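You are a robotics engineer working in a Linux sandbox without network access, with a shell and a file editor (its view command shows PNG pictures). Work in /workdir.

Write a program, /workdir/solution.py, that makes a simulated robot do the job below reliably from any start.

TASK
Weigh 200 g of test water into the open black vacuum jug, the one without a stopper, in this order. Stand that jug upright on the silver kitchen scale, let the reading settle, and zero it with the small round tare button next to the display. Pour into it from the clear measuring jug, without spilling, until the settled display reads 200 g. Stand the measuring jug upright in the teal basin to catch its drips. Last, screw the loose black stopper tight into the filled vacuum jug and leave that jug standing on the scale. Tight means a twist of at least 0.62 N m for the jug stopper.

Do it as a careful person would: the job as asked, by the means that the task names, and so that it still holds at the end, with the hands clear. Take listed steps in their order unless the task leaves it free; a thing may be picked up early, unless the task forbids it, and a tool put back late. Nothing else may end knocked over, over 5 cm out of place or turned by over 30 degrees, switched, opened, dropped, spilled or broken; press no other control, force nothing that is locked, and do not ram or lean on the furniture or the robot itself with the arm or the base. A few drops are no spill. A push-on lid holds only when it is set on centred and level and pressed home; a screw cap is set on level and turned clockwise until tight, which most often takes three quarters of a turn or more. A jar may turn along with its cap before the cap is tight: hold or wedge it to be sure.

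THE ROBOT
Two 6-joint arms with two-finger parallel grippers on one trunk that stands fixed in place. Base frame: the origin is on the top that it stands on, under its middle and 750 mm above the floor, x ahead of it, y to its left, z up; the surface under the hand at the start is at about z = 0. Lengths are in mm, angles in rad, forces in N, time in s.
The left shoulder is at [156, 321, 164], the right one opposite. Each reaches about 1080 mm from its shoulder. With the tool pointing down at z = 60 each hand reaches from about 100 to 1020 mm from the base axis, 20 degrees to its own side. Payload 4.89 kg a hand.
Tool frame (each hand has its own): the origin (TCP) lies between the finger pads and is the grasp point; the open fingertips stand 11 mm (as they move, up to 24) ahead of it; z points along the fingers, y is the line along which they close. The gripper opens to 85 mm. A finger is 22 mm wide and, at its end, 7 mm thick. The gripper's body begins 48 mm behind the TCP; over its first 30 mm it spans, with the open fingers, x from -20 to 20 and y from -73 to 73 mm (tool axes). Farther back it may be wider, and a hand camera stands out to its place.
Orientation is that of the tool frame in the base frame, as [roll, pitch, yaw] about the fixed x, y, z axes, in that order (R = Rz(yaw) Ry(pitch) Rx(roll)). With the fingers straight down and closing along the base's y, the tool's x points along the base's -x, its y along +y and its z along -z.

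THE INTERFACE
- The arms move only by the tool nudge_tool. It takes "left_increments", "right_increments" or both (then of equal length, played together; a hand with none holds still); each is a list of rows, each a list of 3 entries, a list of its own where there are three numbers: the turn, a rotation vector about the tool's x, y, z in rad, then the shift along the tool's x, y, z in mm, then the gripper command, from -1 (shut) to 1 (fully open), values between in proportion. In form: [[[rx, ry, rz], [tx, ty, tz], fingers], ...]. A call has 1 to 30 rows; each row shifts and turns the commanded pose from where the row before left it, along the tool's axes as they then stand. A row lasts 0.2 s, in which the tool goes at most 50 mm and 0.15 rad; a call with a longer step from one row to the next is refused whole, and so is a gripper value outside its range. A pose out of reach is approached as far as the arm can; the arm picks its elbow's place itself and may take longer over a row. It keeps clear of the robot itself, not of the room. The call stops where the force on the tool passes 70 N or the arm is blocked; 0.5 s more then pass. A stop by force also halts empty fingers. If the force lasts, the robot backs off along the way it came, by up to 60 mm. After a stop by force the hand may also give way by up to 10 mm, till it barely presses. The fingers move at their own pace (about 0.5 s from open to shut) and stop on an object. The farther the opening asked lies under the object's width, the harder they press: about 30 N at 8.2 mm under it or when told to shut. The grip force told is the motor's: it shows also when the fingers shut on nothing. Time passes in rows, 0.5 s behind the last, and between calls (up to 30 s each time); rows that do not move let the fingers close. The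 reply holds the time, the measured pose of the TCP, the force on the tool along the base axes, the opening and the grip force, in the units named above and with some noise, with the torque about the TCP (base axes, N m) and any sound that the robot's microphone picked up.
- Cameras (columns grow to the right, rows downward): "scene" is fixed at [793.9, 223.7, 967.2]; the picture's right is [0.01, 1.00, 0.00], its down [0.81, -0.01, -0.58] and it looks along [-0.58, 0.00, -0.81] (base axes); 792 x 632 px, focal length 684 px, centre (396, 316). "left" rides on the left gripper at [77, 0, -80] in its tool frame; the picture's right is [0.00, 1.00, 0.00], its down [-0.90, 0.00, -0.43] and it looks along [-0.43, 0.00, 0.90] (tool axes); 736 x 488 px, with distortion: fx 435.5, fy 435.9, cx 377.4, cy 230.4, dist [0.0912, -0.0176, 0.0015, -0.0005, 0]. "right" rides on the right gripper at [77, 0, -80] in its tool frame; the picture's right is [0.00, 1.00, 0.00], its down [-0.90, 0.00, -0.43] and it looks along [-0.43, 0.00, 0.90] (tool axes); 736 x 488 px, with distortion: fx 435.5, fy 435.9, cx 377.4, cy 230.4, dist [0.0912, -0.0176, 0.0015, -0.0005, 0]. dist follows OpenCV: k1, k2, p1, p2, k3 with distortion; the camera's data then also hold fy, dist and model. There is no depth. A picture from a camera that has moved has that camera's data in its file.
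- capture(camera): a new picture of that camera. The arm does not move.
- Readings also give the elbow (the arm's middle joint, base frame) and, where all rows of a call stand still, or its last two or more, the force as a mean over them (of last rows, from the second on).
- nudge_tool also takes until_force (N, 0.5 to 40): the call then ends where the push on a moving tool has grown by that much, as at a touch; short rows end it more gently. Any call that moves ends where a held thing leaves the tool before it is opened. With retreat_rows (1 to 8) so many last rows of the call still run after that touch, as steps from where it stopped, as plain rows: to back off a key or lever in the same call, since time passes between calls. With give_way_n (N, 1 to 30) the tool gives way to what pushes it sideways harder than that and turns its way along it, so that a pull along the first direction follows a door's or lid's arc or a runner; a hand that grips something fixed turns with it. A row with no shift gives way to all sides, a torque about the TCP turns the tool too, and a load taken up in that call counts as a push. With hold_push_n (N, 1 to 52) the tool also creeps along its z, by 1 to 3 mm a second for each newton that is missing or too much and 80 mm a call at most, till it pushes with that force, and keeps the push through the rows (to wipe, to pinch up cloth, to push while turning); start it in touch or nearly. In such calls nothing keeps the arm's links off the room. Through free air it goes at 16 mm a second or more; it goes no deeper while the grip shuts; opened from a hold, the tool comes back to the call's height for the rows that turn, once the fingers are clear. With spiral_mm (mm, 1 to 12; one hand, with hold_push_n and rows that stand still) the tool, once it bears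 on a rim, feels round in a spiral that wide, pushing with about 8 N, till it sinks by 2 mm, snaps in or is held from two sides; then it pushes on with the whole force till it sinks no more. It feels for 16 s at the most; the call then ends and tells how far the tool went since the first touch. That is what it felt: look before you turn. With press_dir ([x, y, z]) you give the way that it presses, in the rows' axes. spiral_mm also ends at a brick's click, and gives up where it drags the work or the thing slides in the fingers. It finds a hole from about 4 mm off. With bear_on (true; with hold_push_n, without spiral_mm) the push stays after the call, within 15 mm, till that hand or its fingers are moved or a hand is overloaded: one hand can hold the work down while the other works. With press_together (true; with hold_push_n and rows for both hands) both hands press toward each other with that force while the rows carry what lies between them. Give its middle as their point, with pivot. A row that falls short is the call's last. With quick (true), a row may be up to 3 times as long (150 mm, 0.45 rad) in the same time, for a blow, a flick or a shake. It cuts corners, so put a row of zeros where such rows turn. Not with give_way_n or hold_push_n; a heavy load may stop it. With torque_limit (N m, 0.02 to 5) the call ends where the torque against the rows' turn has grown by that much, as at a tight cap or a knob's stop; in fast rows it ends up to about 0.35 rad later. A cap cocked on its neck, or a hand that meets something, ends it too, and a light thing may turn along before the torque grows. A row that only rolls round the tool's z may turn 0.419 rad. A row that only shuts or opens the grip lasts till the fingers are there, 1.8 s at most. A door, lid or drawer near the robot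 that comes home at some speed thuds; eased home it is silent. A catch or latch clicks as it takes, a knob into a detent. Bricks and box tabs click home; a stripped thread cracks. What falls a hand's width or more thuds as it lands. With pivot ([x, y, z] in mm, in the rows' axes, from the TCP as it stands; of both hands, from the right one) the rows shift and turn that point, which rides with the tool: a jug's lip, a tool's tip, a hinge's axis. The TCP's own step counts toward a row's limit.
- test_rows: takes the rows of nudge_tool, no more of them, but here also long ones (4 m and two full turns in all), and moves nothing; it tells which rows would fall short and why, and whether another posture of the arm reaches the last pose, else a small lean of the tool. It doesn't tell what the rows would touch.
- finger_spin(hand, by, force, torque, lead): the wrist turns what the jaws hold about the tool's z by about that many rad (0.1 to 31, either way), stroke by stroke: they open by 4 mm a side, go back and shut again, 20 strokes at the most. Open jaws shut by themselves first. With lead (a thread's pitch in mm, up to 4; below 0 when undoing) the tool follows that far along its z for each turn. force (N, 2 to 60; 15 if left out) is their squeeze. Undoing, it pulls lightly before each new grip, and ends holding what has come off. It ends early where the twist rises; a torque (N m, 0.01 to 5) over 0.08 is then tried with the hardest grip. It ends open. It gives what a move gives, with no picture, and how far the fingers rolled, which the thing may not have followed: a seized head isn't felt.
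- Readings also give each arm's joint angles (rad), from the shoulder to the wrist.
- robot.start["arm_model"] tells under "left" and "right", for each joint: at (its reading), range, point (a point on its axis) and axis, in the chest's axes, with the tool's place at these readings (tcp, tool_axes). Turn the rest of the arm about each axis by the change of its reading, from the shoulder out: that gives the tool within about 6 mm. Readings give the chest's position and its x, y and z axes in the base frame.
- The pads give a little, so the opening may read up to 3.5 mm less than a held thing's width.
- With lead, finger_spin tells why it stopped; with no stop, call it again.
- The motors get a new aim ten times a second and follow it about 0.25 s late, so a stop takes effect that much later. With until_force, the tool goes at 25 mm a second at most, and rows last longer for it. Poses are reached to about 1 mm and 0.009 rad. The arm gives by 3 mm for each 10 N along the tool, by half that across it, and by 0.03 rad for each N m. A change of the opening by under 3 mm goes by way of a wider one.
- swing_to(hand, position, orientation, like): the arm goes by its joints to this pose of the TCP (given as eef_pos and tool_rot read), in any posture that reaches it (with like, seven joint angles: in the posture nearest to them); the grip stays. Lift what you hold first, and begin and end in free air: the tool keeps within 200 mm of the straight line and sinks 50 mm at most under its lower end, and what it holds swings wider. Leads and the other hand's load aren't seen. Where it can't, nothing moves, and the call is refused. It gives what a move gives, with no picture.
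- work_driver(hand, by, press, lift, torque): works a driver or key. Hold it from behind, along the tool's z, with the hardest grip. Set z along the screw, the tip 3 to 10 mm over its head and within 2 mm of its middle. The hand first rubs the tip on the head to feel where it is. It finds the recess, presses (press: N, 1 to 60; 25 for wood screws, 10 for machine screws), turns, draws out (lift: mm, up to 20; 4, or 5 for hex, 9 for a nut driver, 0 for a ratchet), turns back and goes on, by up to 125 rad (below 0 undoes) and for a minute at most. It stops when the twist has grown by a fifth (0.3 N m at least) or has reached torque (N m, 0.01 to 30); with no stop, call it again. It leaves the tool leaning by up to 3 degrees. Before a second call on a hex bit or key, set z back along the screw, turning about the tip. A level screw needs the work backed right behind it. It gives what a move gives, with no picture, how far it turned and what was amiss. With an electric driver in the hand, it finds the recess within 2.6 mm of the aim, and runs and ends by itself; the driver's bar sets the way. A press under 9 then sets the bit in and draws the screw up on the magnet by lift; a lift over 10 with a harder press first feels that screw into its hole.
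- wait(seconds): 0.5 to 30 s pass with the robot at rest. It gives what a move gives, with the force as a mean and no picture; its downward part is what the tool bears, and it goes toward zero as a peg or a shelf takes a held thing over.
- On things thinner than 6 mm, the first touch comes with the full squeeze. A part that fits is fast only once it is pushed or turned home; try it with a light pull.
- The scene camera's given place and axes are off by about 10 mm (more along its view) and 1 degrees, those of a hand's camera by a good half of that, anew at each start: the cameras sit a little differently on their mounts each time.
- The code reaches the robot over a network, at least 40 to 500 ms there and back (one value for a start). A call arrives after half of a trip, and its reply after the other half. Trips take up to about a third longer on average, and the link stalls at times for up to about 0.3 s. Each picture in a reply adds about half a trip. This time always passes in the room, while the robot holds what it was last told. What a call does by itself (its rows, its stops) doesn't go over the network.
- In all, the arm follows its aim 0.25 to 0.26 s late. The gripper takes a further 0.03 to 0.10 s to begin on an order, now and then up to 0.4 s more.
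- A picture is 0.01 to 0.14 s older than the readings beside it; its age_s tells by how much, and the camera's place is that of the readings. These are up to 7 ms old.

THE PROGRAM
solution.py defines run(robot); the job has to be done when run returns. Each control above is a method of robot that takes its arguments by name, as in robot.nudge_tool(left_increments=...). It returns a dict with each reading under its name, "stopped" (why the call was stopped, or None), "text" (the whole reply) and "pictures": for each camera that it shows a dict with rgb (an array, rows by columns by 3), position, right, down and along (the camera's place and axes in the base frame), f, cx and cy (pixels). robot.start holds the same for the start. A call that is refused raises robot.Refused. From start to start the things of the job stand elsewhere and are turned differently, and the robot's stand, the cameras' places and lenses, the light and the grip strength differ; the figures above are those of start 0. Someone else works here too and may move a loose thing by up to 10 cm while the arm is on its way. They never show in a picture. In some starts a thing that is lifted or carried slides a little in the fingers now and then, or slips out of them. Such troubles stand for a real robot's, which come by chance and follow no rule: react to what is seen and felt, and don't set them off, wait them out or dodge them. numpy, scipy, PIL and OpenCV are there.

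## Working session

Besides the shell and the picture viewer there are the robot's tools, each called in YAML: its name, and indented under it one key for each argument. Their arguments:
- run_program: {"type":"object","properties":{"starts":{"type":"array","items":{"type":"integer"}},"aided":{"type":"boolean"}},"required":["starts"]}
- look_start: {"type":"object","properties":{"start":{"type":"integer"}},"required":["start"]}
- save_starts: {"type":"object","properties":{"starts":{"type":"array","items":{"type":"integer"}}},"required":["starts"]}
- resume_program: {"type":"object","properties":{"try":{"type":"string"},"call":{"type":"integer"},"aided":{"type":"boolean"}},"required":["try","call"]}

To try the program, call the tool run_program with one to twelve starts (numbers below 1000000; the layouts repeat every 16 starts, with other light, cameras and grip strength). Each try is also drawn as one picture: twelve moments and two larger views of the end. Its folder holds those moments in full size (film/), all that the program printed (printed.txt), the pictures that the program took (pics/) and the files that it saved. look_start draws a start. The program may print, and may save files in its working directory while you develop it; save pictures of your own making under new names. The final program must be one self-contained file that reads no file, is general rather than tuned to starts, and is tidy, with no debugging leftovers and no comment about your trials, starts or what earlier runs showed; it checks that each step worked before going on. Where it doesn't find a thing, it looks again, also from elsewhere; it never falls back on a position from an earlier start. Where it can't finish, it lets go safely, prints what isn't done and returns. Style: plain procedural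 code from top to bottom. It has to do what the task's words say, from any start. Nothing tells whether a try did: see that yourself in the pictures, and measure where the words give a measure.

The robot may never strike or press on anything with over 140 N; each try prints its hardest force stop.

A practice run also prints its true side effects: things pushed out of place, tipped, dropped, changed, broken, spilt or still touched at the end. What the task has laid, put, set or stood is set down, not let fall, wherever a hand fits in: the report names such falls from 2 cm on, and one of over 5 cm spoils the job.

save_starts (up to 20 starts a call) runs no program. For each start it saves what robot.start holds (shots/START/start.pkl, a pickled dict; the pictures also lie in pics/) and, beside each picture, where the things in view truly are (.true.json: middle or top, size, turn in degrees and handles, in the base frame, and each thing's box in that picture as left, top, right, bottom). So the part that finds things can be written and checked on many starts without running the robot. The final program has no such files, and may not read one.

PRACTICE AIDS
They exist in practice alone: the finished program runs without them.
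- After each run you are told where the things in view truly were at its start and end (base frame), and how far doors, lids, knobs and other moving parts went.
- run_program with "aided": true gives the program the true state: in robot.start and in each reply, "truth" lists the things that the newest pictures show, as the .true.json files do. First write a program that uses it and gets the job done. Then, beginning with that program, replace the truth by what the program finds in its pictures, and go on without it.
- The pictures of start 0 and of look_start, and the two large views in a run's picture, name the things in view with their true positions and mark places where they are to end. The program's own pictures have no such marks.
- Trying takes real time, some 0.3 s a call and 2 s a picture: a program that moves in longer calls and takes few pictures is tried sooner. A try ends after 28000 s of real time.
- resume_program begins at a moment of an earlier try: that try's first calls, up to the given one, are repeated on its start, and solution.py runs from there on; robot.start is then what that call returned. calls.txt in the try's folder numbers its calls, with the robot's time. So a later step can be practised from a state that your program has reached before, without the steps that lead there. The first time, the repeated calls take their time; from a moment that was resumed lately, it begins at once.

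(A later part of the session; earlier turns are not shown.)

```bash
cd /workdir && ls runs/002_start0 runs/002_start0/pics runs/002_start0/film; cut -c1-400 runs/002_start0/printed.txt | grep -v "^\[{" | head -100; cat runs/002_start0/calls.txt | cut -c1-200
```

```text
runs/002_start0:
calls.txt
film
film.png
pics
printed.txt
solution.py

runs/002_start0/film:
00_0s.png
01_0s.png
02_6s.png
03_6s.png
04_12s.png
05_12s.png
06_18s.png
07_18s.png
08_21s.png
09_21s.png
10_24s.png
11_24s.png

runs/002_start0/pics:
000_left.json
000_left.png
000_right.json
000_right.png
000_scene.json
000_scene.png
002_right.json
002_right.png
004_right.json
004_right.png
007_right.json
007_right.png
009_right.json
009_right.png
014_left.json
014_left.png
016_left.json
016_left.png
019_left.json
019_left.png
021_left.json
021_left.png
022_scene.json
022_scene.png
/workdir/runs/002_start0 3.13.15 (main, Aug  5 2026, 12:25:43) [GCC 15.3.0] ['Refused', '__class__', '__delattr__', '__dict__', '__dir__', '__doc__', '__eq__', '__firstlineno__', '__format__', '__ge__', '__getattr__', '__getattribute__', '__getstate__', '__gt__', '__hash__', '__init__', '__init_subclass__', '__le__', '__lt__', '__module__', '__ne__', '__new__', '__reduce__', '__reduce_ex__', '__re
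right [330.  20. 250.] [328.8, 18.8, 251.1] [-3.14, 0.002, -3.142] None [] 2.1 [0.757, 0.04, 0.0, 1.778, 1.819, 1.573, 0.759]
time: 2.1
left_eef_pos: [376.0, 540.8, 451.5]
left_tool_rot: [-3.142, 0.0, 3.141]
left_force: [0.9, -0.5, 0.2]
left_torque: [0.0, 0.0, -0.02]
left_width: 85.3
left_gripper_force: 0.0
left_joint angles: [-0.773, -0.38, 0.0, 1.6, 1.22, 1.571, -0.773]
left_elbow: [-49.8, 302.8, 557.6]
right_eef_pos: [328.8, 18.8, 251.1]
right_tool_rot: [-3.14, 0.002, -3.142]
right_force: [-0.9, -0.4, -0.3]
right_torque: [-0.04, 0.0, 0.01]
right_width: 85.0
right_gripper_force: 0.1
right_joint angles: [0.757, 0.04, 0.0, 1.778, 1.819, 1.573, 0.759]
right_elbow: [67.3, -400.8, 591.8]
right joints allow a turn about the tool's z of: [2.269, -3.665]
chest position: [0.0, -0.0, 163.8]
chest axes: [[1.0, 0.0, 0.0], [0.0, 1.0, 0.0], [0.0, 0.0, 1.0]]
taken dict_keys(['stopped', 'text', 'taken', 'truth', 'pictures'])
right [260.  20. 150.] [258.8, 20.5, 147.0] [-3.14, 0.002, -3.142] None [] 4.1 [0.867, 0.065, 0.0, 2.04, 2.103, 1.573, 0.867]
right [400. -88. 300.] [401.9, -87.5, 302.2] [3.138, -0.002, 3.141] None [] 6.4 [0.485, -0.077, 0.0, 1.758, 1.682, 1.567, 0.483]
right [330. -88. 250.] [332.2, -88.6, 250.3] [3.142, 0.003, 3.141] None [] 8.2 [0.565, -0.175, 0.0, 1.979, 1.806, 1.573, 0.565]
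right [ 400. -300.  400.] [399.5, -301.1, 398.9] [3.136, -0.003, 3.141] None [] 10.7 [-0.047, -0.36, 0.0, 1.726, 1.363, 1.566, -0.049]
left [300. 396. 451.] [296.2, 396.7, 450.6] [3.138, 0.002, -3.142] None [] 12.5 [-0.499, -0.63, 0.0, 1.709, 1.082, 1.573, -0.499]
left [330. 396. 300.] [334.7, 394.3, 300.5] [-3.136, -0.005, 3.142] None [] 14.0 [-0.417, -0.623, 0.0, 2.107, 1.477, 1.569, -0.415]
left [310. 396. 250.] [309.0, 394.6, 252.1] [3.14, 0.005, -3.141] None [] 15.6 [-0.464, -0.724, 0.0, 2.267, 1.546, 1.571, -0.464]
left [220. 160. 250.] [218.9, 159.2, 246.8] [3.136, -0.002, -3.14] None [] 18.3 [0.572, -0.527, 0.0, 2.204, 1.674, 1.574, 0.574]
left [200. 160. 120.] [199.3, 160.4, 121.0] [3.141, 0.002, -3.14] None [] 20.2 [0.607, -0.447, 0.0, 2.508, 2.061, 1.571, 0.607]
time: 23.8
left_eef_pos: [199.3, 160.5, 121.3]
left_tool_rot: [-3.14, 0.002, -3.14]
left_force: [0.1, 0.0, 0.6]
left_mean force: [-0.06, -0.23, -0.06]
left_torque: [0.01, -0.01, -0.01]
left_width: 85.3
left_gripper_force: 0.1
left_joint angles: [0.606, -0.45, 0.0, 2.508, 2.061, 1.571, 0.607]
left_elbow: [-95.9, 519.6, 547.7]
right_eef_pos: [399.5, -301.0, 399.0]
right_tool_rot: [3.14, -0.005, -3.142]
right_force: [1.0, -0.3, 0.3]
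right_mean force: [-0.17, -0.02, 0.02]
right_torque: [-0.01, 0.02, 0.04]
right_width: 85.0
right_gripper_force: 0.1
right_joint angles: [-0.044, -0.358, 0.0, 1.724, 1.361, 1.571, -0.045]
right_elbow: [-89.0, -409.1, 566.0]
chest position: [0.0, -0.0, 163.8]
chest axes: [[1.0, 0.0, 0.0], [0.0, 1.0, 0.0], [0.0, 0.0, 1.0]]
{'stopped': None, 'text': 'every row is in reach', 'every row is in reach': '', 'truth': [{'name': 'vacuum jug', 'centre': [346.0, 396.0, 100.0], 'size': [173.0, 135.0, 200.0], 'yaw': -179.0, 'tilt': 0, 'foot_top_z': [0.0, 200.0], 'handles': [[427.0, 398.0, 122.0]]}, {'name': 'kitchen scale pan', 'top': [258.0, 177.0, 18.0], 'size': [136.0, 100.0], 'yaw': -90.0}, {'name': 'kitchen scale tare butto
1 2.1 s nudge_tool
2 2.4 s capture
3 4.1 s nudge_tool
4 4.4 s capture
5 6.4 s nudge_tool
6 6.7 s capture
7 8.2 s nudge_tool
8 8.4 s capture
9 10.7 s nudge_tool
10 12.5 s nudge_tool
11 14.0 s nudge_tool
12 14.3 s capture
13 15.6 s nudge_tool
14 15.8 s capture
15 18.3 s nudge_tool
16 18.5 s capture
17 20.2 s nudge_tool
18 20.5 s capture
19 20.9 s capture
20 23.8 s wait
21 24.0 s test_rows
```

```bash
cd /workdir && cat > dev/sheet.py <<'EOF'
import sys
from PIL import Image, ImageDraw
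def sheet(files, out, cols=2, scale=1.0):
    ims=[Image.open(f).convert('RGB') for f in files]
    w=int(max(i.width for i in ims)*scale); h=int(max(i.height for i in ims)*scale)
    rows=(len(ims)+cols-1)//cols
    W=Image.new('RGB',(w*cols,h*rows))
    for k,(i,f) in enumerate(zip(ims,files)):
        i=i.resize((int(i.width*scale),int(i.height*scale)),Image.LANCZOS)
        ImageDraw.Draw(i).text((3,3),f[-32:],fill=(255,255,0))
        W.paste(i,((k%cols)*w,(k//cols)*h))
    W.save(out)
if __name__=='__main__':
    sheet(sys.argv[4:],sys.argv[1],int(sys.argv[2]),float(sys.argv[3]))
EOF
P=runs/002_start0/pics; python3 dev/sheet.py dev/a.png 2 1 $P/002_right.png $P/004_right.png $P/007_right.png $P/009_right.png $P/014_left.png $P/016_left.png $P/019_left.png $P/021_left.png
```

```text
(no output)
```

View /workdir/dev/a.png

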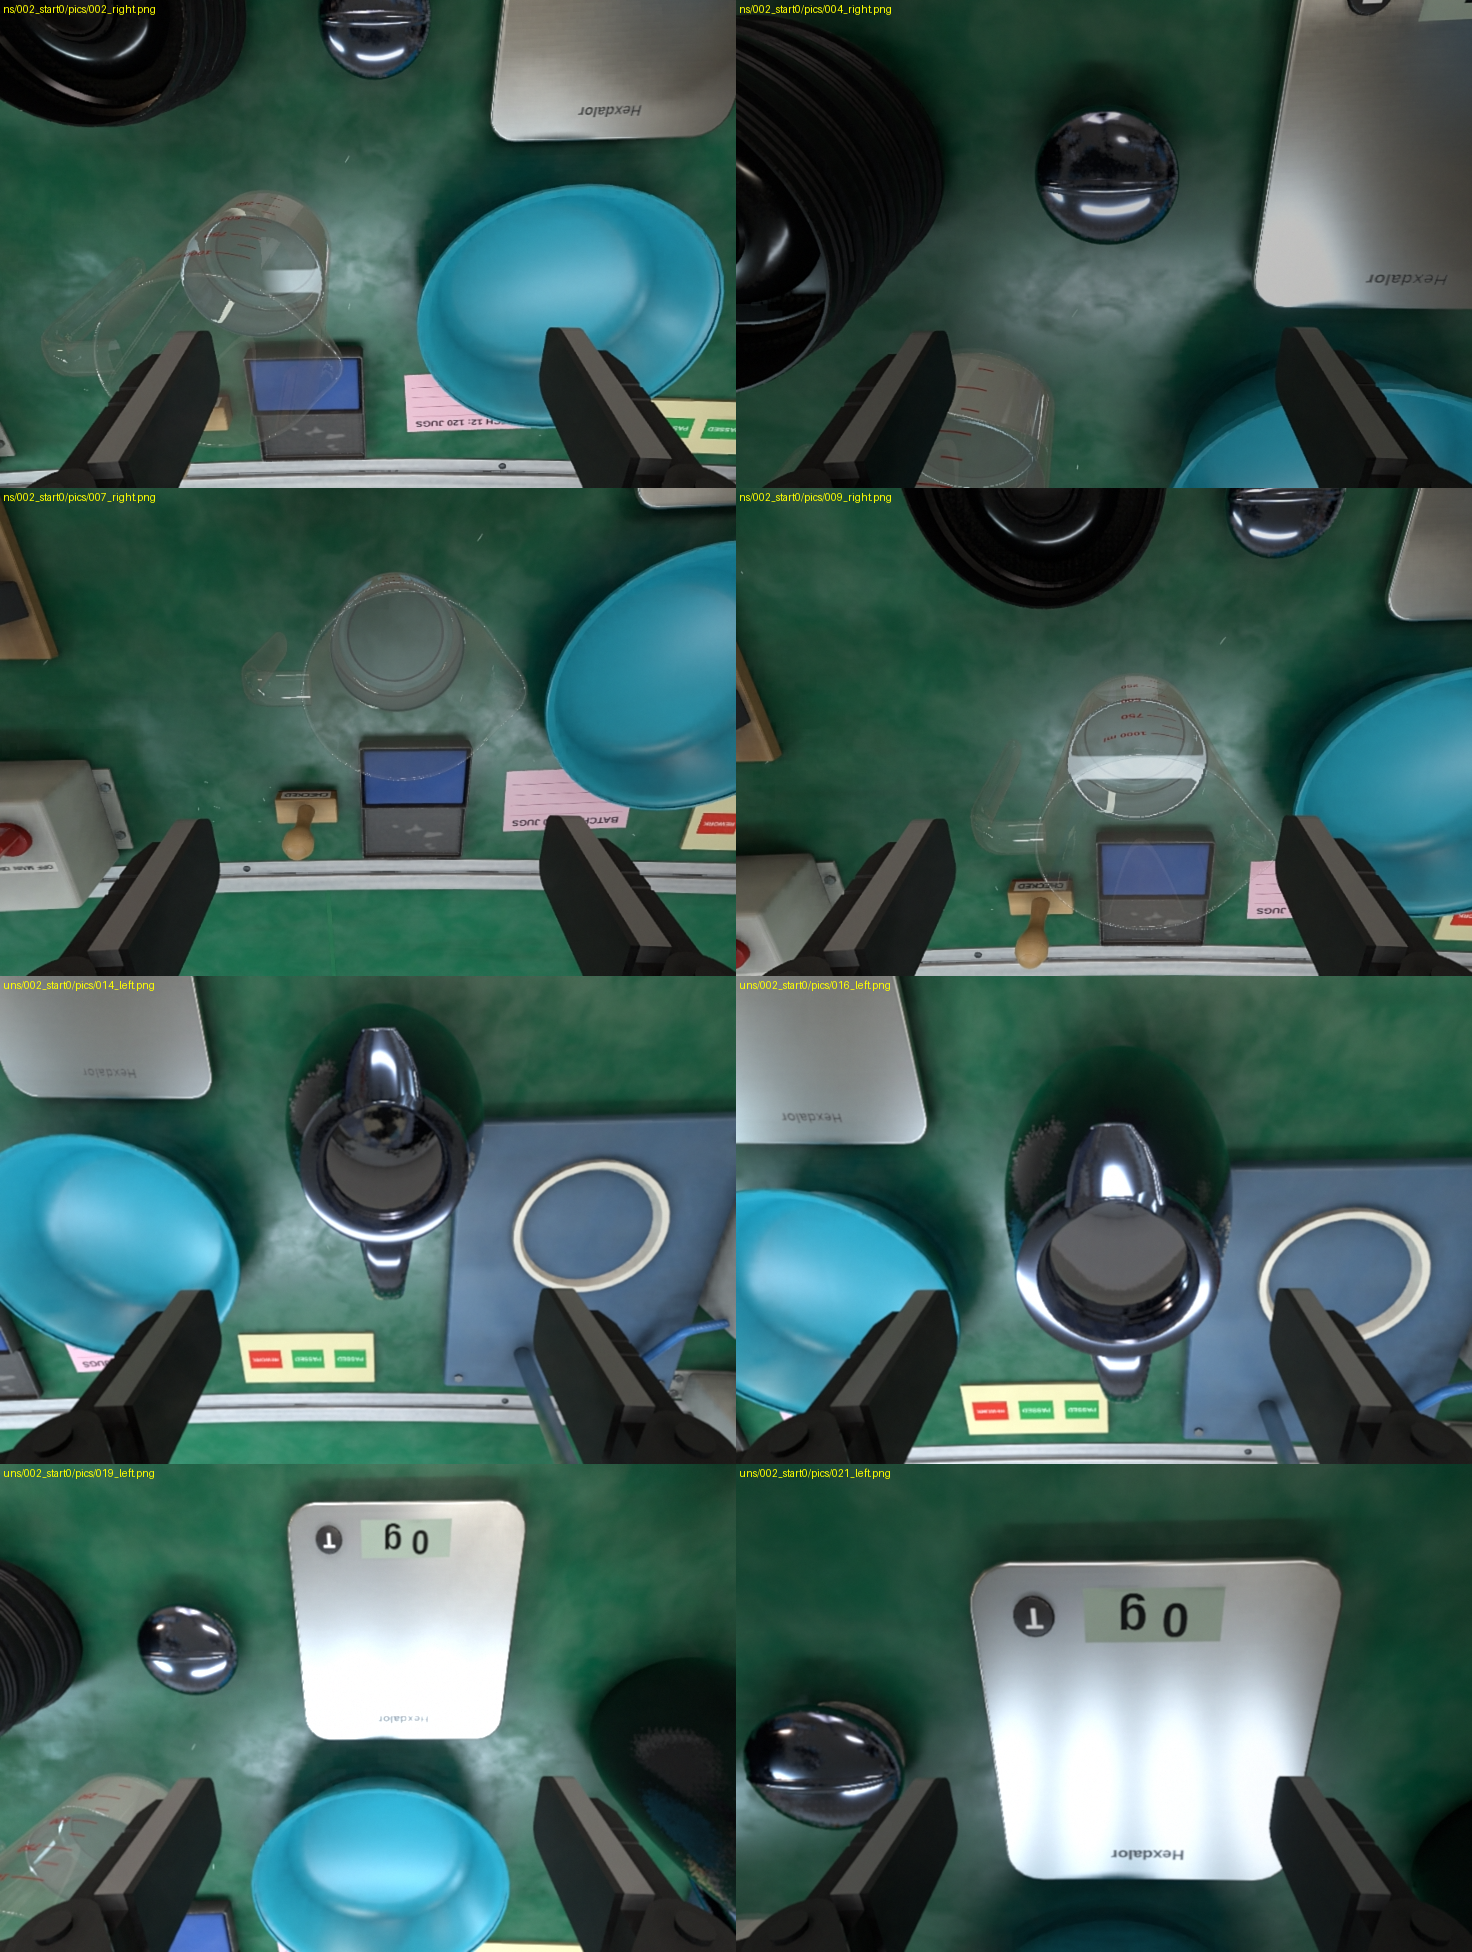

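```bash
cd /workdir
cat > dev/lib.py <<'EOF'
import numpy as np, os, sys, time, pickle, cv2
from scipy.spatial.transform import Rotation as Rot

DOWN = np.diag([-1., 1, -1])
CAM_AT = np.array([77., 0, -80])
CAM_AXES = Rot.from_matrix(np.array([[0, -0.903, -0.43], [1, 0, 0], [0, -0.43, 0.903]])).as_matrix()
S = {}
def rx(a): return Rot.from_euler('x', a).as_matrix()
def ry(a): return Rot.from_euler('y', a).as_matrix()
def rz(a): return Rot.from_euler('z', a).as_matrix()
rad = np.radians
def V(*a): return np.array(a, float)
def pose(h):
    return np.array(S['r'][h+'_eef_pos']), Rot.from_euler('xyz', S['r'][h+'_tool_rot']).as_matrix()
def begin(robot):
    S['robot'] = robot; S['r'] = robot.start
    S['cmd'] = {h: pose(h) for h in ('left', 'right')}
    S['g'] = {h: (1 if robot.start[h+'_gripper_force'] < 5 else -1) for h in ('left', 'right')}
    S['n'] = 0
    S['T'] = {t['name']: t for t in robot.start.get('truth', [])}
def note(r):
    for t in r.get('truth', []): S['T'][t['name']] = t
    if 'time' in r: S['r'] = r
    return r
def path(h, poses, g=None, quiet=False, **kw):
    if g is not None: S['g'][h] = g
    rows = []
    p0, R0 = S['cmd'][h]
    for p, R in poses:
        rows.append([Rot.from_matrix(R0.T@R).as_rotvec().tolist(), (R0.T@(p-p0)).tolist(), S['g'][h]])
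        p0, R0 = p, R
    for i in range(0, len(rows), 30):
        r = note(S['robot'].nudge_tool(**{h+'_increments': rows[i:i+30]}, **kw))
        if r['stopped']: break
    S['cmd'][h] = pose(h) if (r['stopped'] or 'hold_push_n' in kw) else (p0, R0)
    if not quiet: print(h, 't', r['time'], 'cmd', np.round(p0, 1), 'at', r[h+'_eef_pos'], 'aerr %.3f' % Rot.from_matrix(R0.T@pose(h)[1]).magnitude(), 'F', r[h+'_force'], r[h+'_torque'], 'w', r[h+'_width'], r[h+'_gripper_force'], 'q', r[h+'_joint angles'], r['stopped'] or '')
    return r
def move(h, p=None, R=None, g=None, v=40, w=0.13, smooth=False, **kw):
    p0, R0 = S['cmd'][h]
    p = p0 if p is None else np.array(p, float); R = R0 if R is None else R
    rv = Rot.from_matrix(R0.T@R).as_rotvec()
    n = int(max(np.linalg.norm(p-p0)/v, np.linalg.norm(rv)/w)*(1.6 if smooth else 1))+1
    s = np.arange(1, n+1)/n
    if smooth: s = (1-np.cos(np.pi*s))/2
    return path(h, [(p0+(p-p0)*t, R0@Rot.from_rotvec(rv*t).as_matrix()) for t in s], g, **kw)
def grip(h, g): return move(h, g=g)
def view(target, dist, az, el, flip=False):
    d = np.array([np.cos(az)*np.cos(el), np.sin(az)*np.cos(el), -np.sin(el)])
    right = np.array([np.sin(az), -np.cos(az), 0])*(1 if flip else -1)
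    R = np.stack([right, np.cross(d, right), d], 1)@CAM_AXES.T
    return np.array(target)-d*dist-R@CAM_AT, R
def snap(c, name=None):
    r = note(S['robot'].capture(camera=c))
    pic = dict(r['pictures'][c]); pic['truth'] = r.get('truth'); pic['cam'] = c
    if c != 'scene': pic['tool'] = pose(c); pic['width'] = S['r'][c+'_width']
    S['n'] += 1
    name = name or '%03d_%s' % (S['n'], c)
    pickle.dump(pic, open(name+'.pkl', 'wb'))
    cv2.imwrite('my_'+name+'.png', pic['rgb'][..., ::-1])
    return pic
def wait(t, h=None):
    r = note(S['robot'].wait(seconds=t))
    if h: print('wait', h, r['time'], r[h+'_eef_pos'], r[h+'_mean force'], r[h+'_torque'], r[h+'_width'], r[h+'_gripper_force'])
    return r
def show(*names):
    for n in names:
        t = S['T'].get(n)
        print('   TRUE', n, t and {k: t[k] for k in t if k in ('centre', 'top', 'yaw', 'tilt', 'foot_top_z', 'now')})
EOF
cat > dev/exp1.py <<'EOF'

def run(robot):
    begin(robot)
    # side views of the vacuum jug by the right hand, from -y
    move('left', V(330, 650, 520))
    move('right', V(350, 0, 400), rz(rad(80))@DOWN)
    for el, d in ((35, 330), (15, 300), (5, 260)):
        p, R = view(V(346, 396, 170), d, rad(90), rad(el))
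        move('right', p, R); snap('right')
    p, R = view(V(346, 396, 190), 190, rad(90), rad(20))
    move('right', p, R); snap('right')
    move('right', V(300, 100, 400))
    move('right', V(300, -300, 450), DOWN)
    # stopper from the side
    move('left', V(330, 450, 500))
    move('left', V(260, 250, 400), rz(rad(-80))@DOWN)
    p, R = view(V(250, 17, 16), 200, rad(-90), rad(45)); move('left', p, R); snap('left')
    p, R = view(V(250, 17, 16), 200, rad(-90), rad(28)); move('left', p, R); snap('left')
    move('left', V(260, 250, 400), rz(rad(-80))@DOWN)
    move('left', V(300, 400, 500), DOWN)
    # measuring jug from +x side and -x side
    p, R = view(V(420, -88, 90), 270, rad(0), rad(45)); move('right', p, R); snap('right')
    p, R = view(V(420, -88, 90), 270, rad(0), rad(30)); move('right', p, R); snap('right')
    move('right', V(400, -100, 400), DOWN)
    p, R = view(V(420, -88, 90), 270, rad(90), rad(45)); move('right', p+V(0,0,100), R); move('right', p, R); snap('right')
    p, R = view(V(420, -100, 90), 250, rad(90), rad(88)); move('right', p, R); snap('right')
    snap('scene')
EOF
cat dev/lib.py dev/exp1.py > solution.py
```

```text
(no output)
```

run_program:
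  starts: [0]
  aided: true

```text
start 0: the program ran to its end; ended at 48 s after 31 calls; force stops 0; side effects: none; picture: runs/003_start0/film.png
truly, at the start (base frame, mm): vacuum jug middle [346.0, 396.0, 100.0], turned -179.0 degrees; kitchen scale pan top [258.0, 177.0, 18.0], turned -90.0 degrees; kitchen scale tare button middle [173.0, 125.0, 19.0], slid to -0.0 (shut 0.0, open 2.0); measuring jug middle [420.0, -88.0, 73.0], turned -90.0 degrees; basin top [460.0, 157.0, 4.0], turned -90.0 degrees; tester head middle [537.0, 580.0, 394.0], slid to 0.0 (shut 0.0, open 107.0); limit switch plunger middle [600.0, 526.0, 265.0], slid to -0.0 (shut 0.0, open 8.0); yellow test button middle [414.0, 770.0, 95.0], slid to -0.0 (shut 0.0, open 4.0); plastic basin middle [460.0, 157.0, 28.0], turned -90.0 degrees
truly, at the end (base frame, mm): vacuum jug middle [346.0, 396.0, 100.0], turned -179.0 degrees; kitchen scale pan top [258.0, 177.0, 18.0], turned -90.0 degrees; kitchen scale tare button middle [173.0, 125.0, 19.0], slid to -0.0 (shut 0.0, open 2.0); measuring jug middle [420.0, -88.0, 73.0], turned -90.0 degrees; basin top [460.0, 157.0, 4.0], turned -90.0 degrees; jug base middle [240.0, -123.0, 90.0], turned 78.0 degrees; pressure screw middle [240.0, -123.0, 81.0], turned to -0.0 degrees (shut 0.0, open 180.0); jug base middle [240.0, -123.0, 66.0], turned -88.0 degrees; jug base middle [240.0, -123.0, 42.0], turned -9.0 degrees; ink pad middle [600.0, -53.0, 8.0], turned -90.0 degrees; rubber stamp middle [600.0, -163.0, 39.0], turned -90.0 degrees; jug stopper middle [250.0, 17.0, 16.0], turned -90.0 degrees; jug base middle [240.0, -123.0, 18.0], turned 135.0 degrees; tester head middle [537.0, 580.0, 394.0], slid to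 0.0 (shut 0.0, open 107.0); plastic basin middle [460.0, 157.0, 28.0], turned -90.0 degrees; batch card middle [600.0, 107.0, 0.0], turned -87.0 degrees
truly, parts that move: kitchen scale tare button slides from 0 (shut) to 2 (open) mm: -0 at the start, -0 to -0 on the way, -0 at the end; tester head slides from 0 (shut) to 107 (open) mm: 0 at the start, 0 to 0 on the way, 0 at the end; limit switch plunger slides from 0 (shut) to 8 (open) mm: -0 at the start, -0 to -0 on the way, -0 at the end; yellow test button slides from 0 (shut) to 4 (open) mm: -0 at the start, -0 to -0 on the way, -0 at the end; pressure screw turns from 0 (shut) to 180 (open) degrees: -0 at the start, -0 to -0 on the way, -0 at the end; red main switch turns from 0 (shut) to 90 (open) degrees: 90 at the start, 90 to 90 on the way, 90 at the end; green start button slides from 0 (shut) to 4 (open) mm: -0 at the start, -0 to -0 on the way, -0 at the end
 85.0 0.0 q [0.901, 0.49, 0.0, 1.541, 2.681, 1.117, -0.52] 
right t 14.5 cmd [300. 100. 400.] at [300.1, 99.4, 400.9] aerr 0.004 F [-0.5, 0.7, 0.0] [0.02, 0.0, -0.01] w 85.0 0.1 q [0.646, -0.168, 0.0, 1.895, 2.264, 0.974, -0.759] 
right t 18.1 cmd [ 300. -300.  450.] at [299.9, -300.3, 451.8] aerr 0.006 F [-0.6, -1.0, 0.6] [0.0, -0.06, 0.02] w 85.0 0.0 q [-0.065, -0.553, 0.0, 1.681, 1.131, 1.567, -0.068] 
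left t 20.0 cmd [330. 450. 500.] at [328.3, 448.5, 499.6] aerr 0.004 F [-0.7, -0.3, 0.4] [-0.03, 0.04, 0.0] w 85.3 0.1 q [-0.621, -0.492, 0.0, 1.518, 1.028, 1.574, -0.62] 
left t 23.0 cmd [260. 250. 400.] at [257.9, 249.7, 398.8] aerr 0.007 F [0.1, -0.5, 1.3] [0.01, -0.02, -0.01] w 85.3 0.1 q [0.18, -0.613, 0.0, 1.848, 1.232, 1.578, -1.218] 
left t 25.6 cmd [250.   59.1 107.8] at [250.9, 61.7, 108.0] aerr 0.002 F [-0.2, -0.1, -0.2] [-0.04, -0.04, 0.01] w 85.3 0.1 q [0.56, -0.188, 0.0, 2.496, 2.494, 1.286, -0.983] 
left t 27.4 cmd [250.   84.1  91.5] at [249.4, 85.4, 91.8] aerr 0.003 F [0.0, -0.7, 0.0] [0.03, 0.02, -0.02] w 85.3 0.1 q [0.265, -0.257, 0.0, 2.733, 2.672, 0.958, -1.243] 
left t 30.4 cmd [260. 250. 400.] at [258.8, 252.1, 397.2] aerr 0.005 F [0.5, -0.8, -0.3] [-0.02, -0.02, -0.01] w 85.3 0.0 q [0.157, -0.62, 0.0, 1.854, 1.234, 1.567, -1.241] 
left t 33.3 cmd [300. 400. 500.] at [301.0, 400.2, 498.9] aerr 0.006 F [0.4, 1.1, -0.1] [0.0, 0.0, 0.02] w 85.3 0.2 q [-0.51, -0.557, 0.0, 1.543, 0.979, 1.567, -0.511] 
right t 35.7 cmd [328.4 -88.  231.3] at [330.1, -87.9, 233.2] aerr 0.007 F [0.4, 0.5, 0.2] [0.0, -0.02, -0.01] w 85.0 0.1 q [0.698, -0.244, 0.0, 2.183, 2.199, 1.792, 0.672] 
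right t 37.5 cmd [295.  -88.  202.8] at [295.7, -88.1, 203.9] aerr 0.005 F [-0.7, 0.6, 0.0] [0.01, -0.05, 0.0] w 85.0 0.0 q [0.887, -0.239, 0.0, 2.386, 2.555, 2.028, 0.794] 
right t 40.0 cmd [ 400. -100.  400.] at [398.8, -97.6, 402.4] aerr 0.002 F [-0.3, 0.0, -0.3] [0.0, 0.01, -0.02] w 85.0 0.0 q [0.471, -0.094, 0.0, 1.517, 1.422, 1.573, 0.468] 
right t 43.3 cmd [ 420.  -179.6  331.3] at [420.5, -177.9, 332.9] aerr 0.002 F [-0.3, -0.1, 0.3] [0.02, 0.0, 0.04] w 85.0 0.1 q [0.073, -0.286, 0.0, 1.892, 1.63, 1.229, -1.494] 
right t 44.7 cmd [ 420.  -179.6  231.3] at [416.9, -177.5, 233.1] aerr 0.004 F [0.7, -0.1, 1.0] [-0.02, -0.01, -0.01] w 85.0 0.1 q [0.075, -0.251, 0.0, 2.124, 1.897, 1.229, -1.491] 
right t 47.0 cmd [420.  -69.9 235.8] at [421.5, -69.4, 235.8] aerr 0.007 F [0.6, 0.2, 0.0] [0.0, 0.0, -0.01] w 85.0 0.1 q [0.658, 0.197, 0.0, 1.627, 1.564, 1.897, -0.869]
```

```bash
cd /workdir && P=runs/003_start0; python3 dev/sheet.py dev/a.png 2 1 $P/my_00[2-9]*.png
```

```text
(no output)
```

View /workdir/dev/a.png

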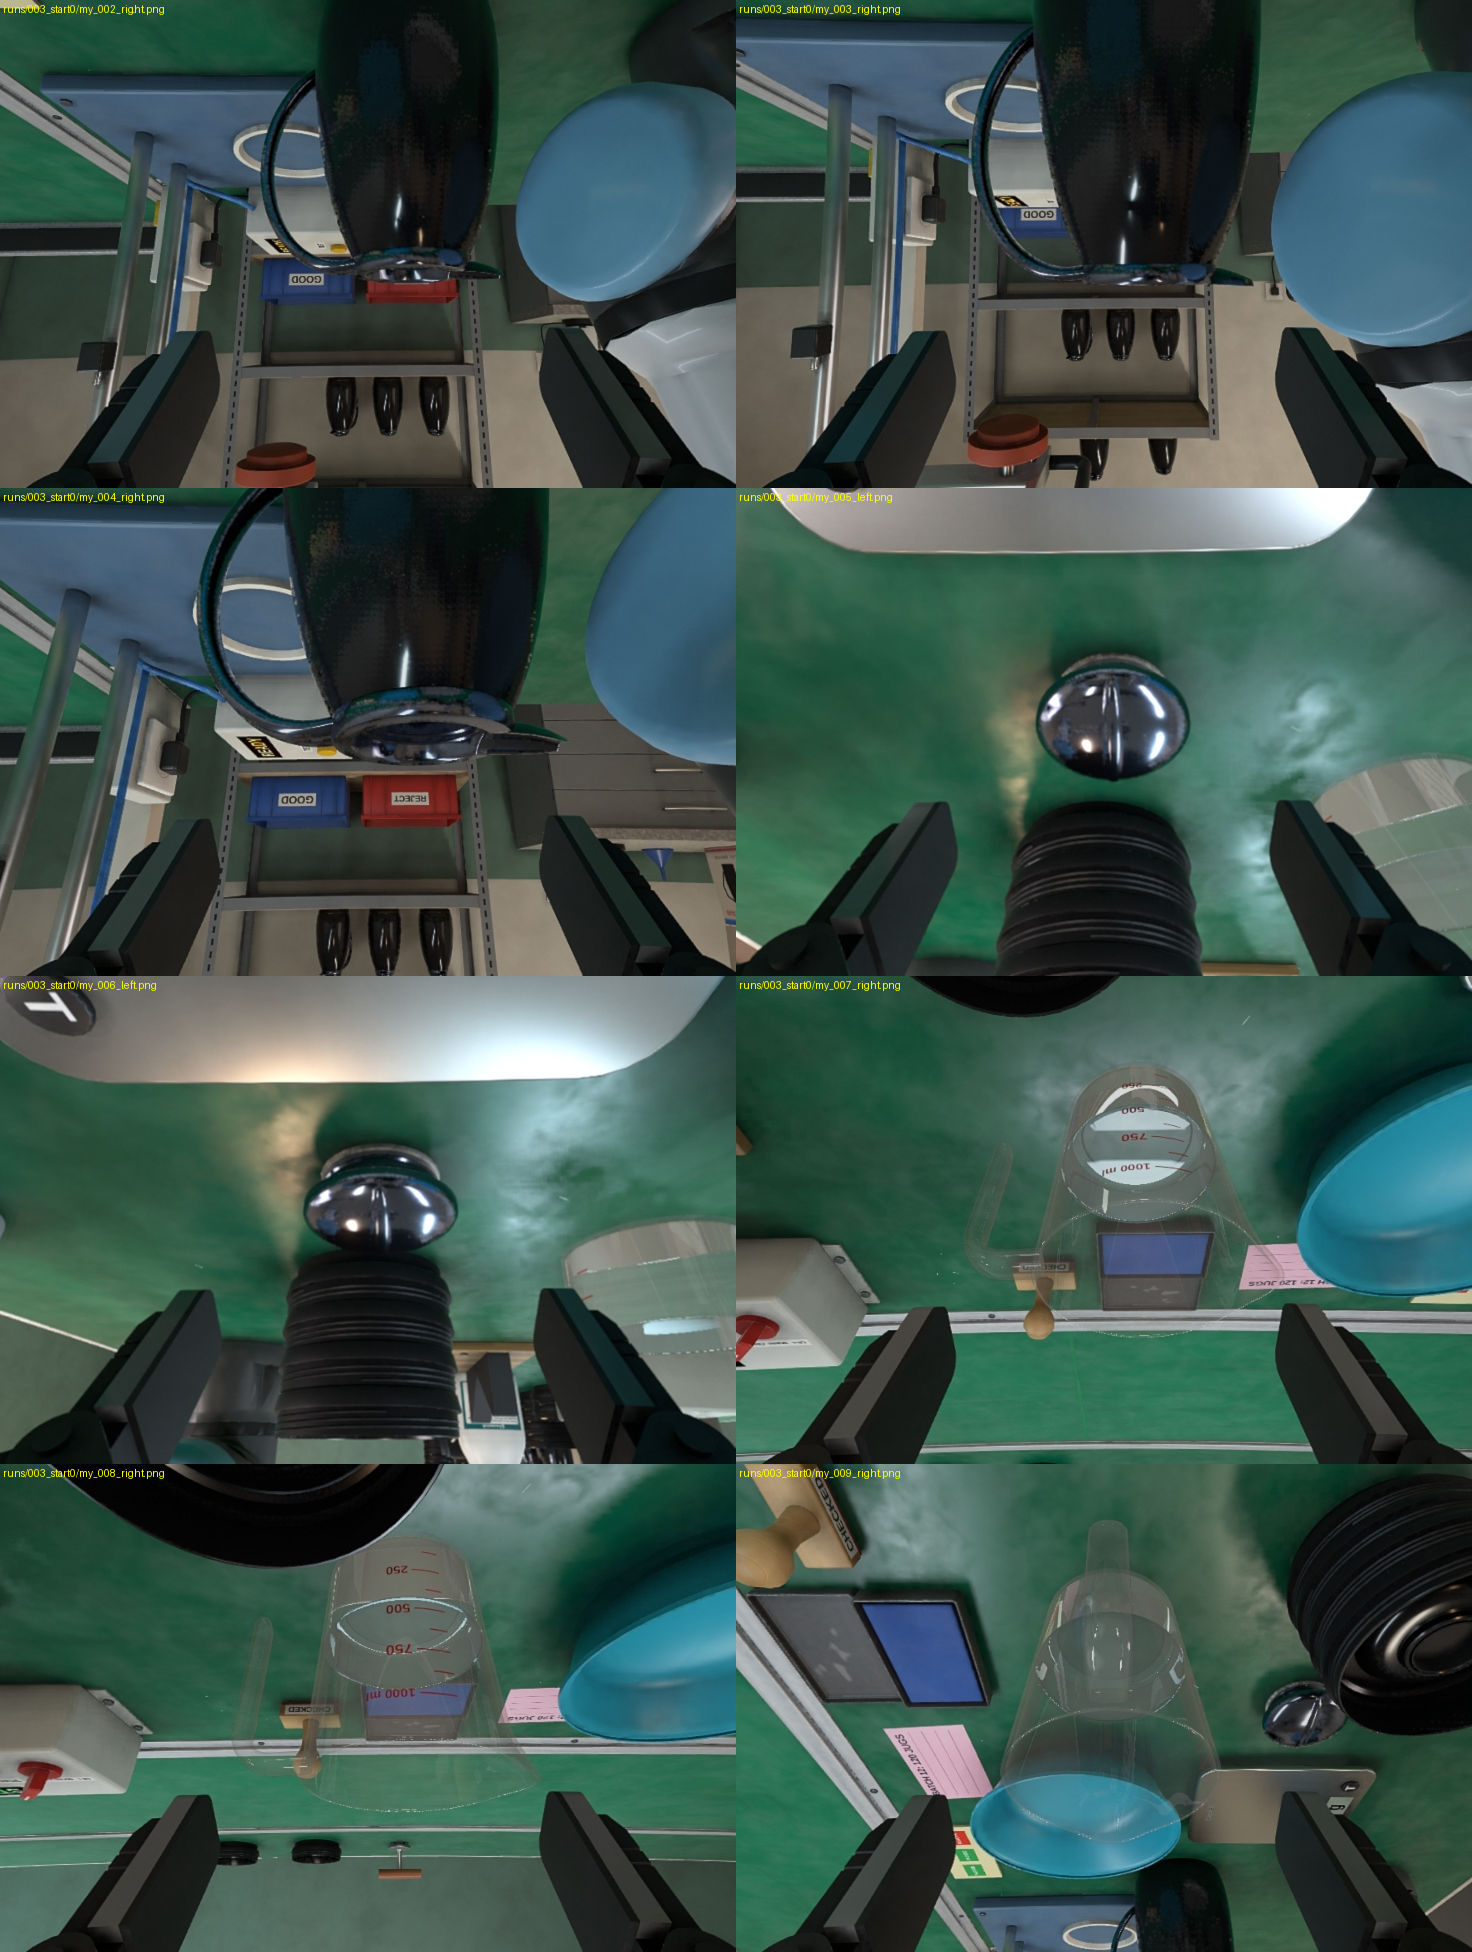

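```bash
cd /workdir && cat > dev/rect.py <<'EOF'
import numpy as np, cv2, pickle
def project(pic, P):
    P=np.asarray(P,float); d=P-pic['position']
    z=d@pic['along']; x=d@pic['right']/z; y=d@pic['down']/z
    if 'dist' in pic:
        k1,k2,p1,p2,k3=pic['dist']; r2=x*x+y*y; k=1+k1*r2+k2*r2*r2+k3*r2**3
        x,y=x*k+2*p1*x*y+p2*(r2+2*x*x), y*k+p1*(r2+2*y*y)+2*p2*x*y
    return np.stack([pic['f']*x+pic['cx'], pic.get('fy',pic['f'])*y+pic['cy']],-1)
def rect(pic, o, u, v, ur, vr, s=3, grid=10, gamma=1.0, enh=False):
    U,Vv=np.meshgrid(np.arange(ur[0],ur[1],1/s), np.arange(vr[1],vr[0],-1/s))
    P=np.array(o)+U[...,None]*np.array(u)+Vv[...,None]*np.array(v)
    q=project(pic,P).astype(np.float32)
    im=cv2.remap(pic['rgb'][...,::-1],q[...,0],q[...,1],cv2.INTER_CUBIC)
    im=(255*(im/255.)**gamma).astype(np.uint8)
    if enh:
        f=im.astype(np.float32); im=np.clip(128+4*(f-cv2.GaussianBlur(f,(0,0),12)),0,255).astype(np.uint8)
    if grid:
      for a in range(int(np.ceil(ur[0]/grid))*grid,ur[1],grid):
        for b in range(int(np.ceil(vr[0]/grid))*grid,vr[1],grid):
            cv2.circle(im,(int((a-ur[0])*s),int((vr[1]-b)*s)),1,(0,255,255) if a%50==0 or b%50==0 else (0,0,255),-1)
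      for a in range(int(np.ceil(ur[0]/50))*50,ur[1],50): cv2.putText(im,str(a),(int((a-ur[0])*s),12),0,0.45,(255,255,255))
      for b in range(int(np.ceil(vr[0]/50))*50,vr[1],50): cv2.putText(im,str(b),(0,int((vr[1]-b)*s)),0,0.45,(255,255,255))
    return im
def L(f): return pickle.load(open(f,'rb'))
EOF
python3 -c "
import sys; sys.path.insert(0,'dev')
from rect import *
P='runs/003_start0/'
a=rect(L(P+'003_right.pkl'),[346,396,0],[1,0,0],[0,0,1],(-90,120),(-5,215),3.5,gamma=.6)
b=rect(L(P+'001_right.pkl'),[346,396,0],[1,0,0],[0,0,1],(-90,120),(-5,215),3.5,gamma=.6)
c=rect(L(P+'008_right.pkl'),[420,-88,0],[0,1,0],[0,0,1],(-110,100),(-15,165),3.5,enh=True)
d=rect(L(P+'010_right.pkl'),[420,-88,145],[0,1,0],[1,0,0],(-110,100),(-90,90),3.5,enh=True)
cv2.imwrite('dev/a.png',np.vstack([np.hstack([a,b]),np.hstack([c,d])]))
"
```

```text
(no output)
```

View /workdir/dev/a.png

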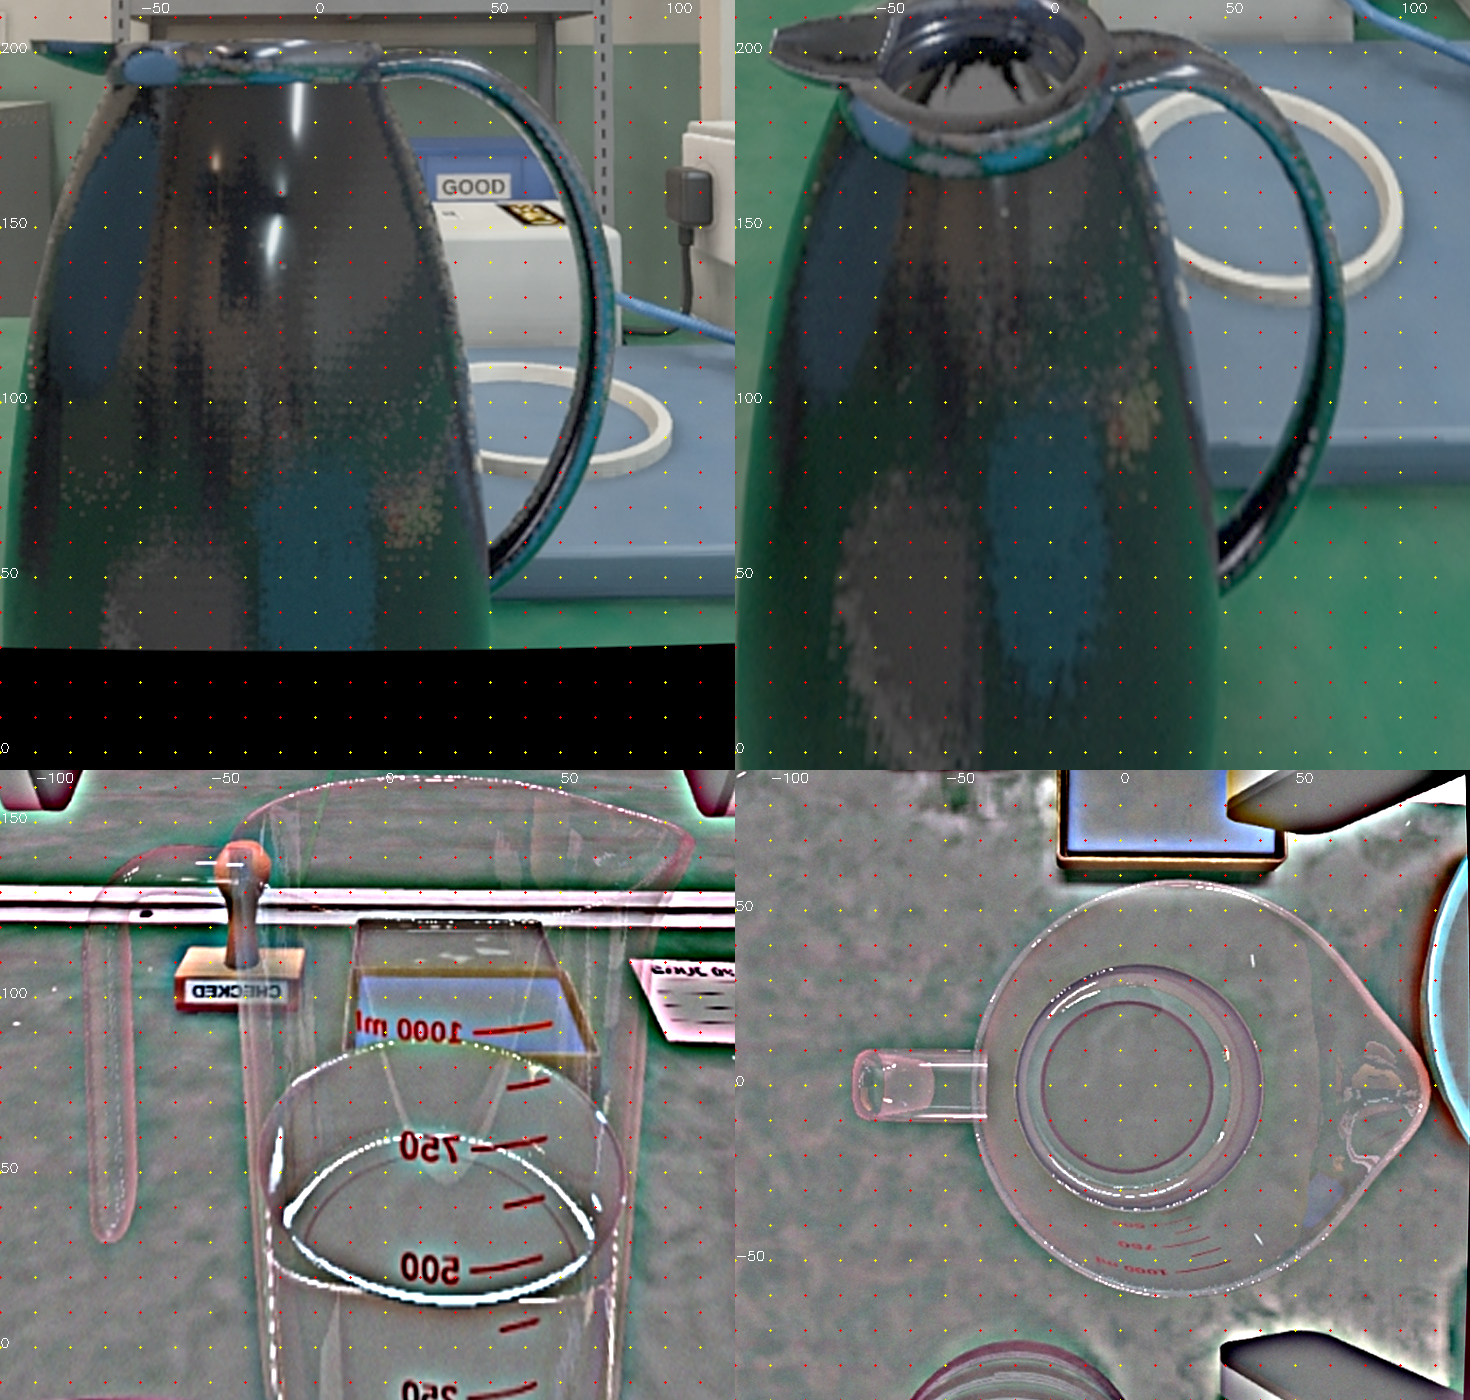

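```bash
cd /workdir
cat > dev/exp2.py <<'EOF'

def run(robot):
    begin(robot)
    move('left', V(300, 450, 500))
    move('left', V(350, 200, 330), DOWN, g=-1)
    move('right', V(350, -200, 400), rz(rad(80))@DOWN)
    p, R = view(V(350, 200, 470), 400, rad(90), rad(3)); move('right', p, R); snap('right')
    move('left', None, rz(rad(-90))@DOWN); snap('right')
    move('left', None, DOWN, g=1)
    move('right', V(300, -200, 350), rz(rad(80))@DOWN)
    p, R = view(V(0, 0, 60), 330, rad(150), rad(45)); move('right', p, R); snap('right')
    move('right', V(350, -300, 400), DOWN)
    t = S['T']['vacuum jug']; a = rad(t['yaw'])
    c = np.array(t['centre'])+19*V(np.cos(a), np.sin(a), 0); c[2] = 0
    R = rz(a+np.pi)@DOWN
    move('left', c+V(0, 0, 330), R)
    move('left', c+V(0, 0, 240), R); snap('left')
    move('left', c+V(0, 0, 200), R, v=10, until_force=8); snap('left')
    wait(1, 'left')
    grip('left', -1); snap('left')
    move('left', c+V(0, 0, 230), R, v=10); wait(2, 'left'); snap('left'); snap('scene'); show('vacuum jug')
    pan = np.array(S['T']['kitchen scale pan']['top'])
    move('left', V(pan[0], pan[1], 230), rz(rad(70))@DOWN, smooth=True); wait(1, 'left'); snap('left'); show('vacuum jug')
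    move('left', V(pan[0], pan[1], 210), v=3, until_force=7); wait(1, 'left')
    grip('left', 1)
    move('left', V(pan[0], pan[1], 300)); snap('left'); show('vacuum jug')
    move('left', V(pan[0]-70, pan[1], 260), DOWN); snap('left'); snap('left'); snap('scene')
    move('left', V(pan[0]-50, pan[1]+150, 350), DOWN)
EOF
cat dev/lib.py dev/exp2.py > solution.py
```

```text
(no output)
```

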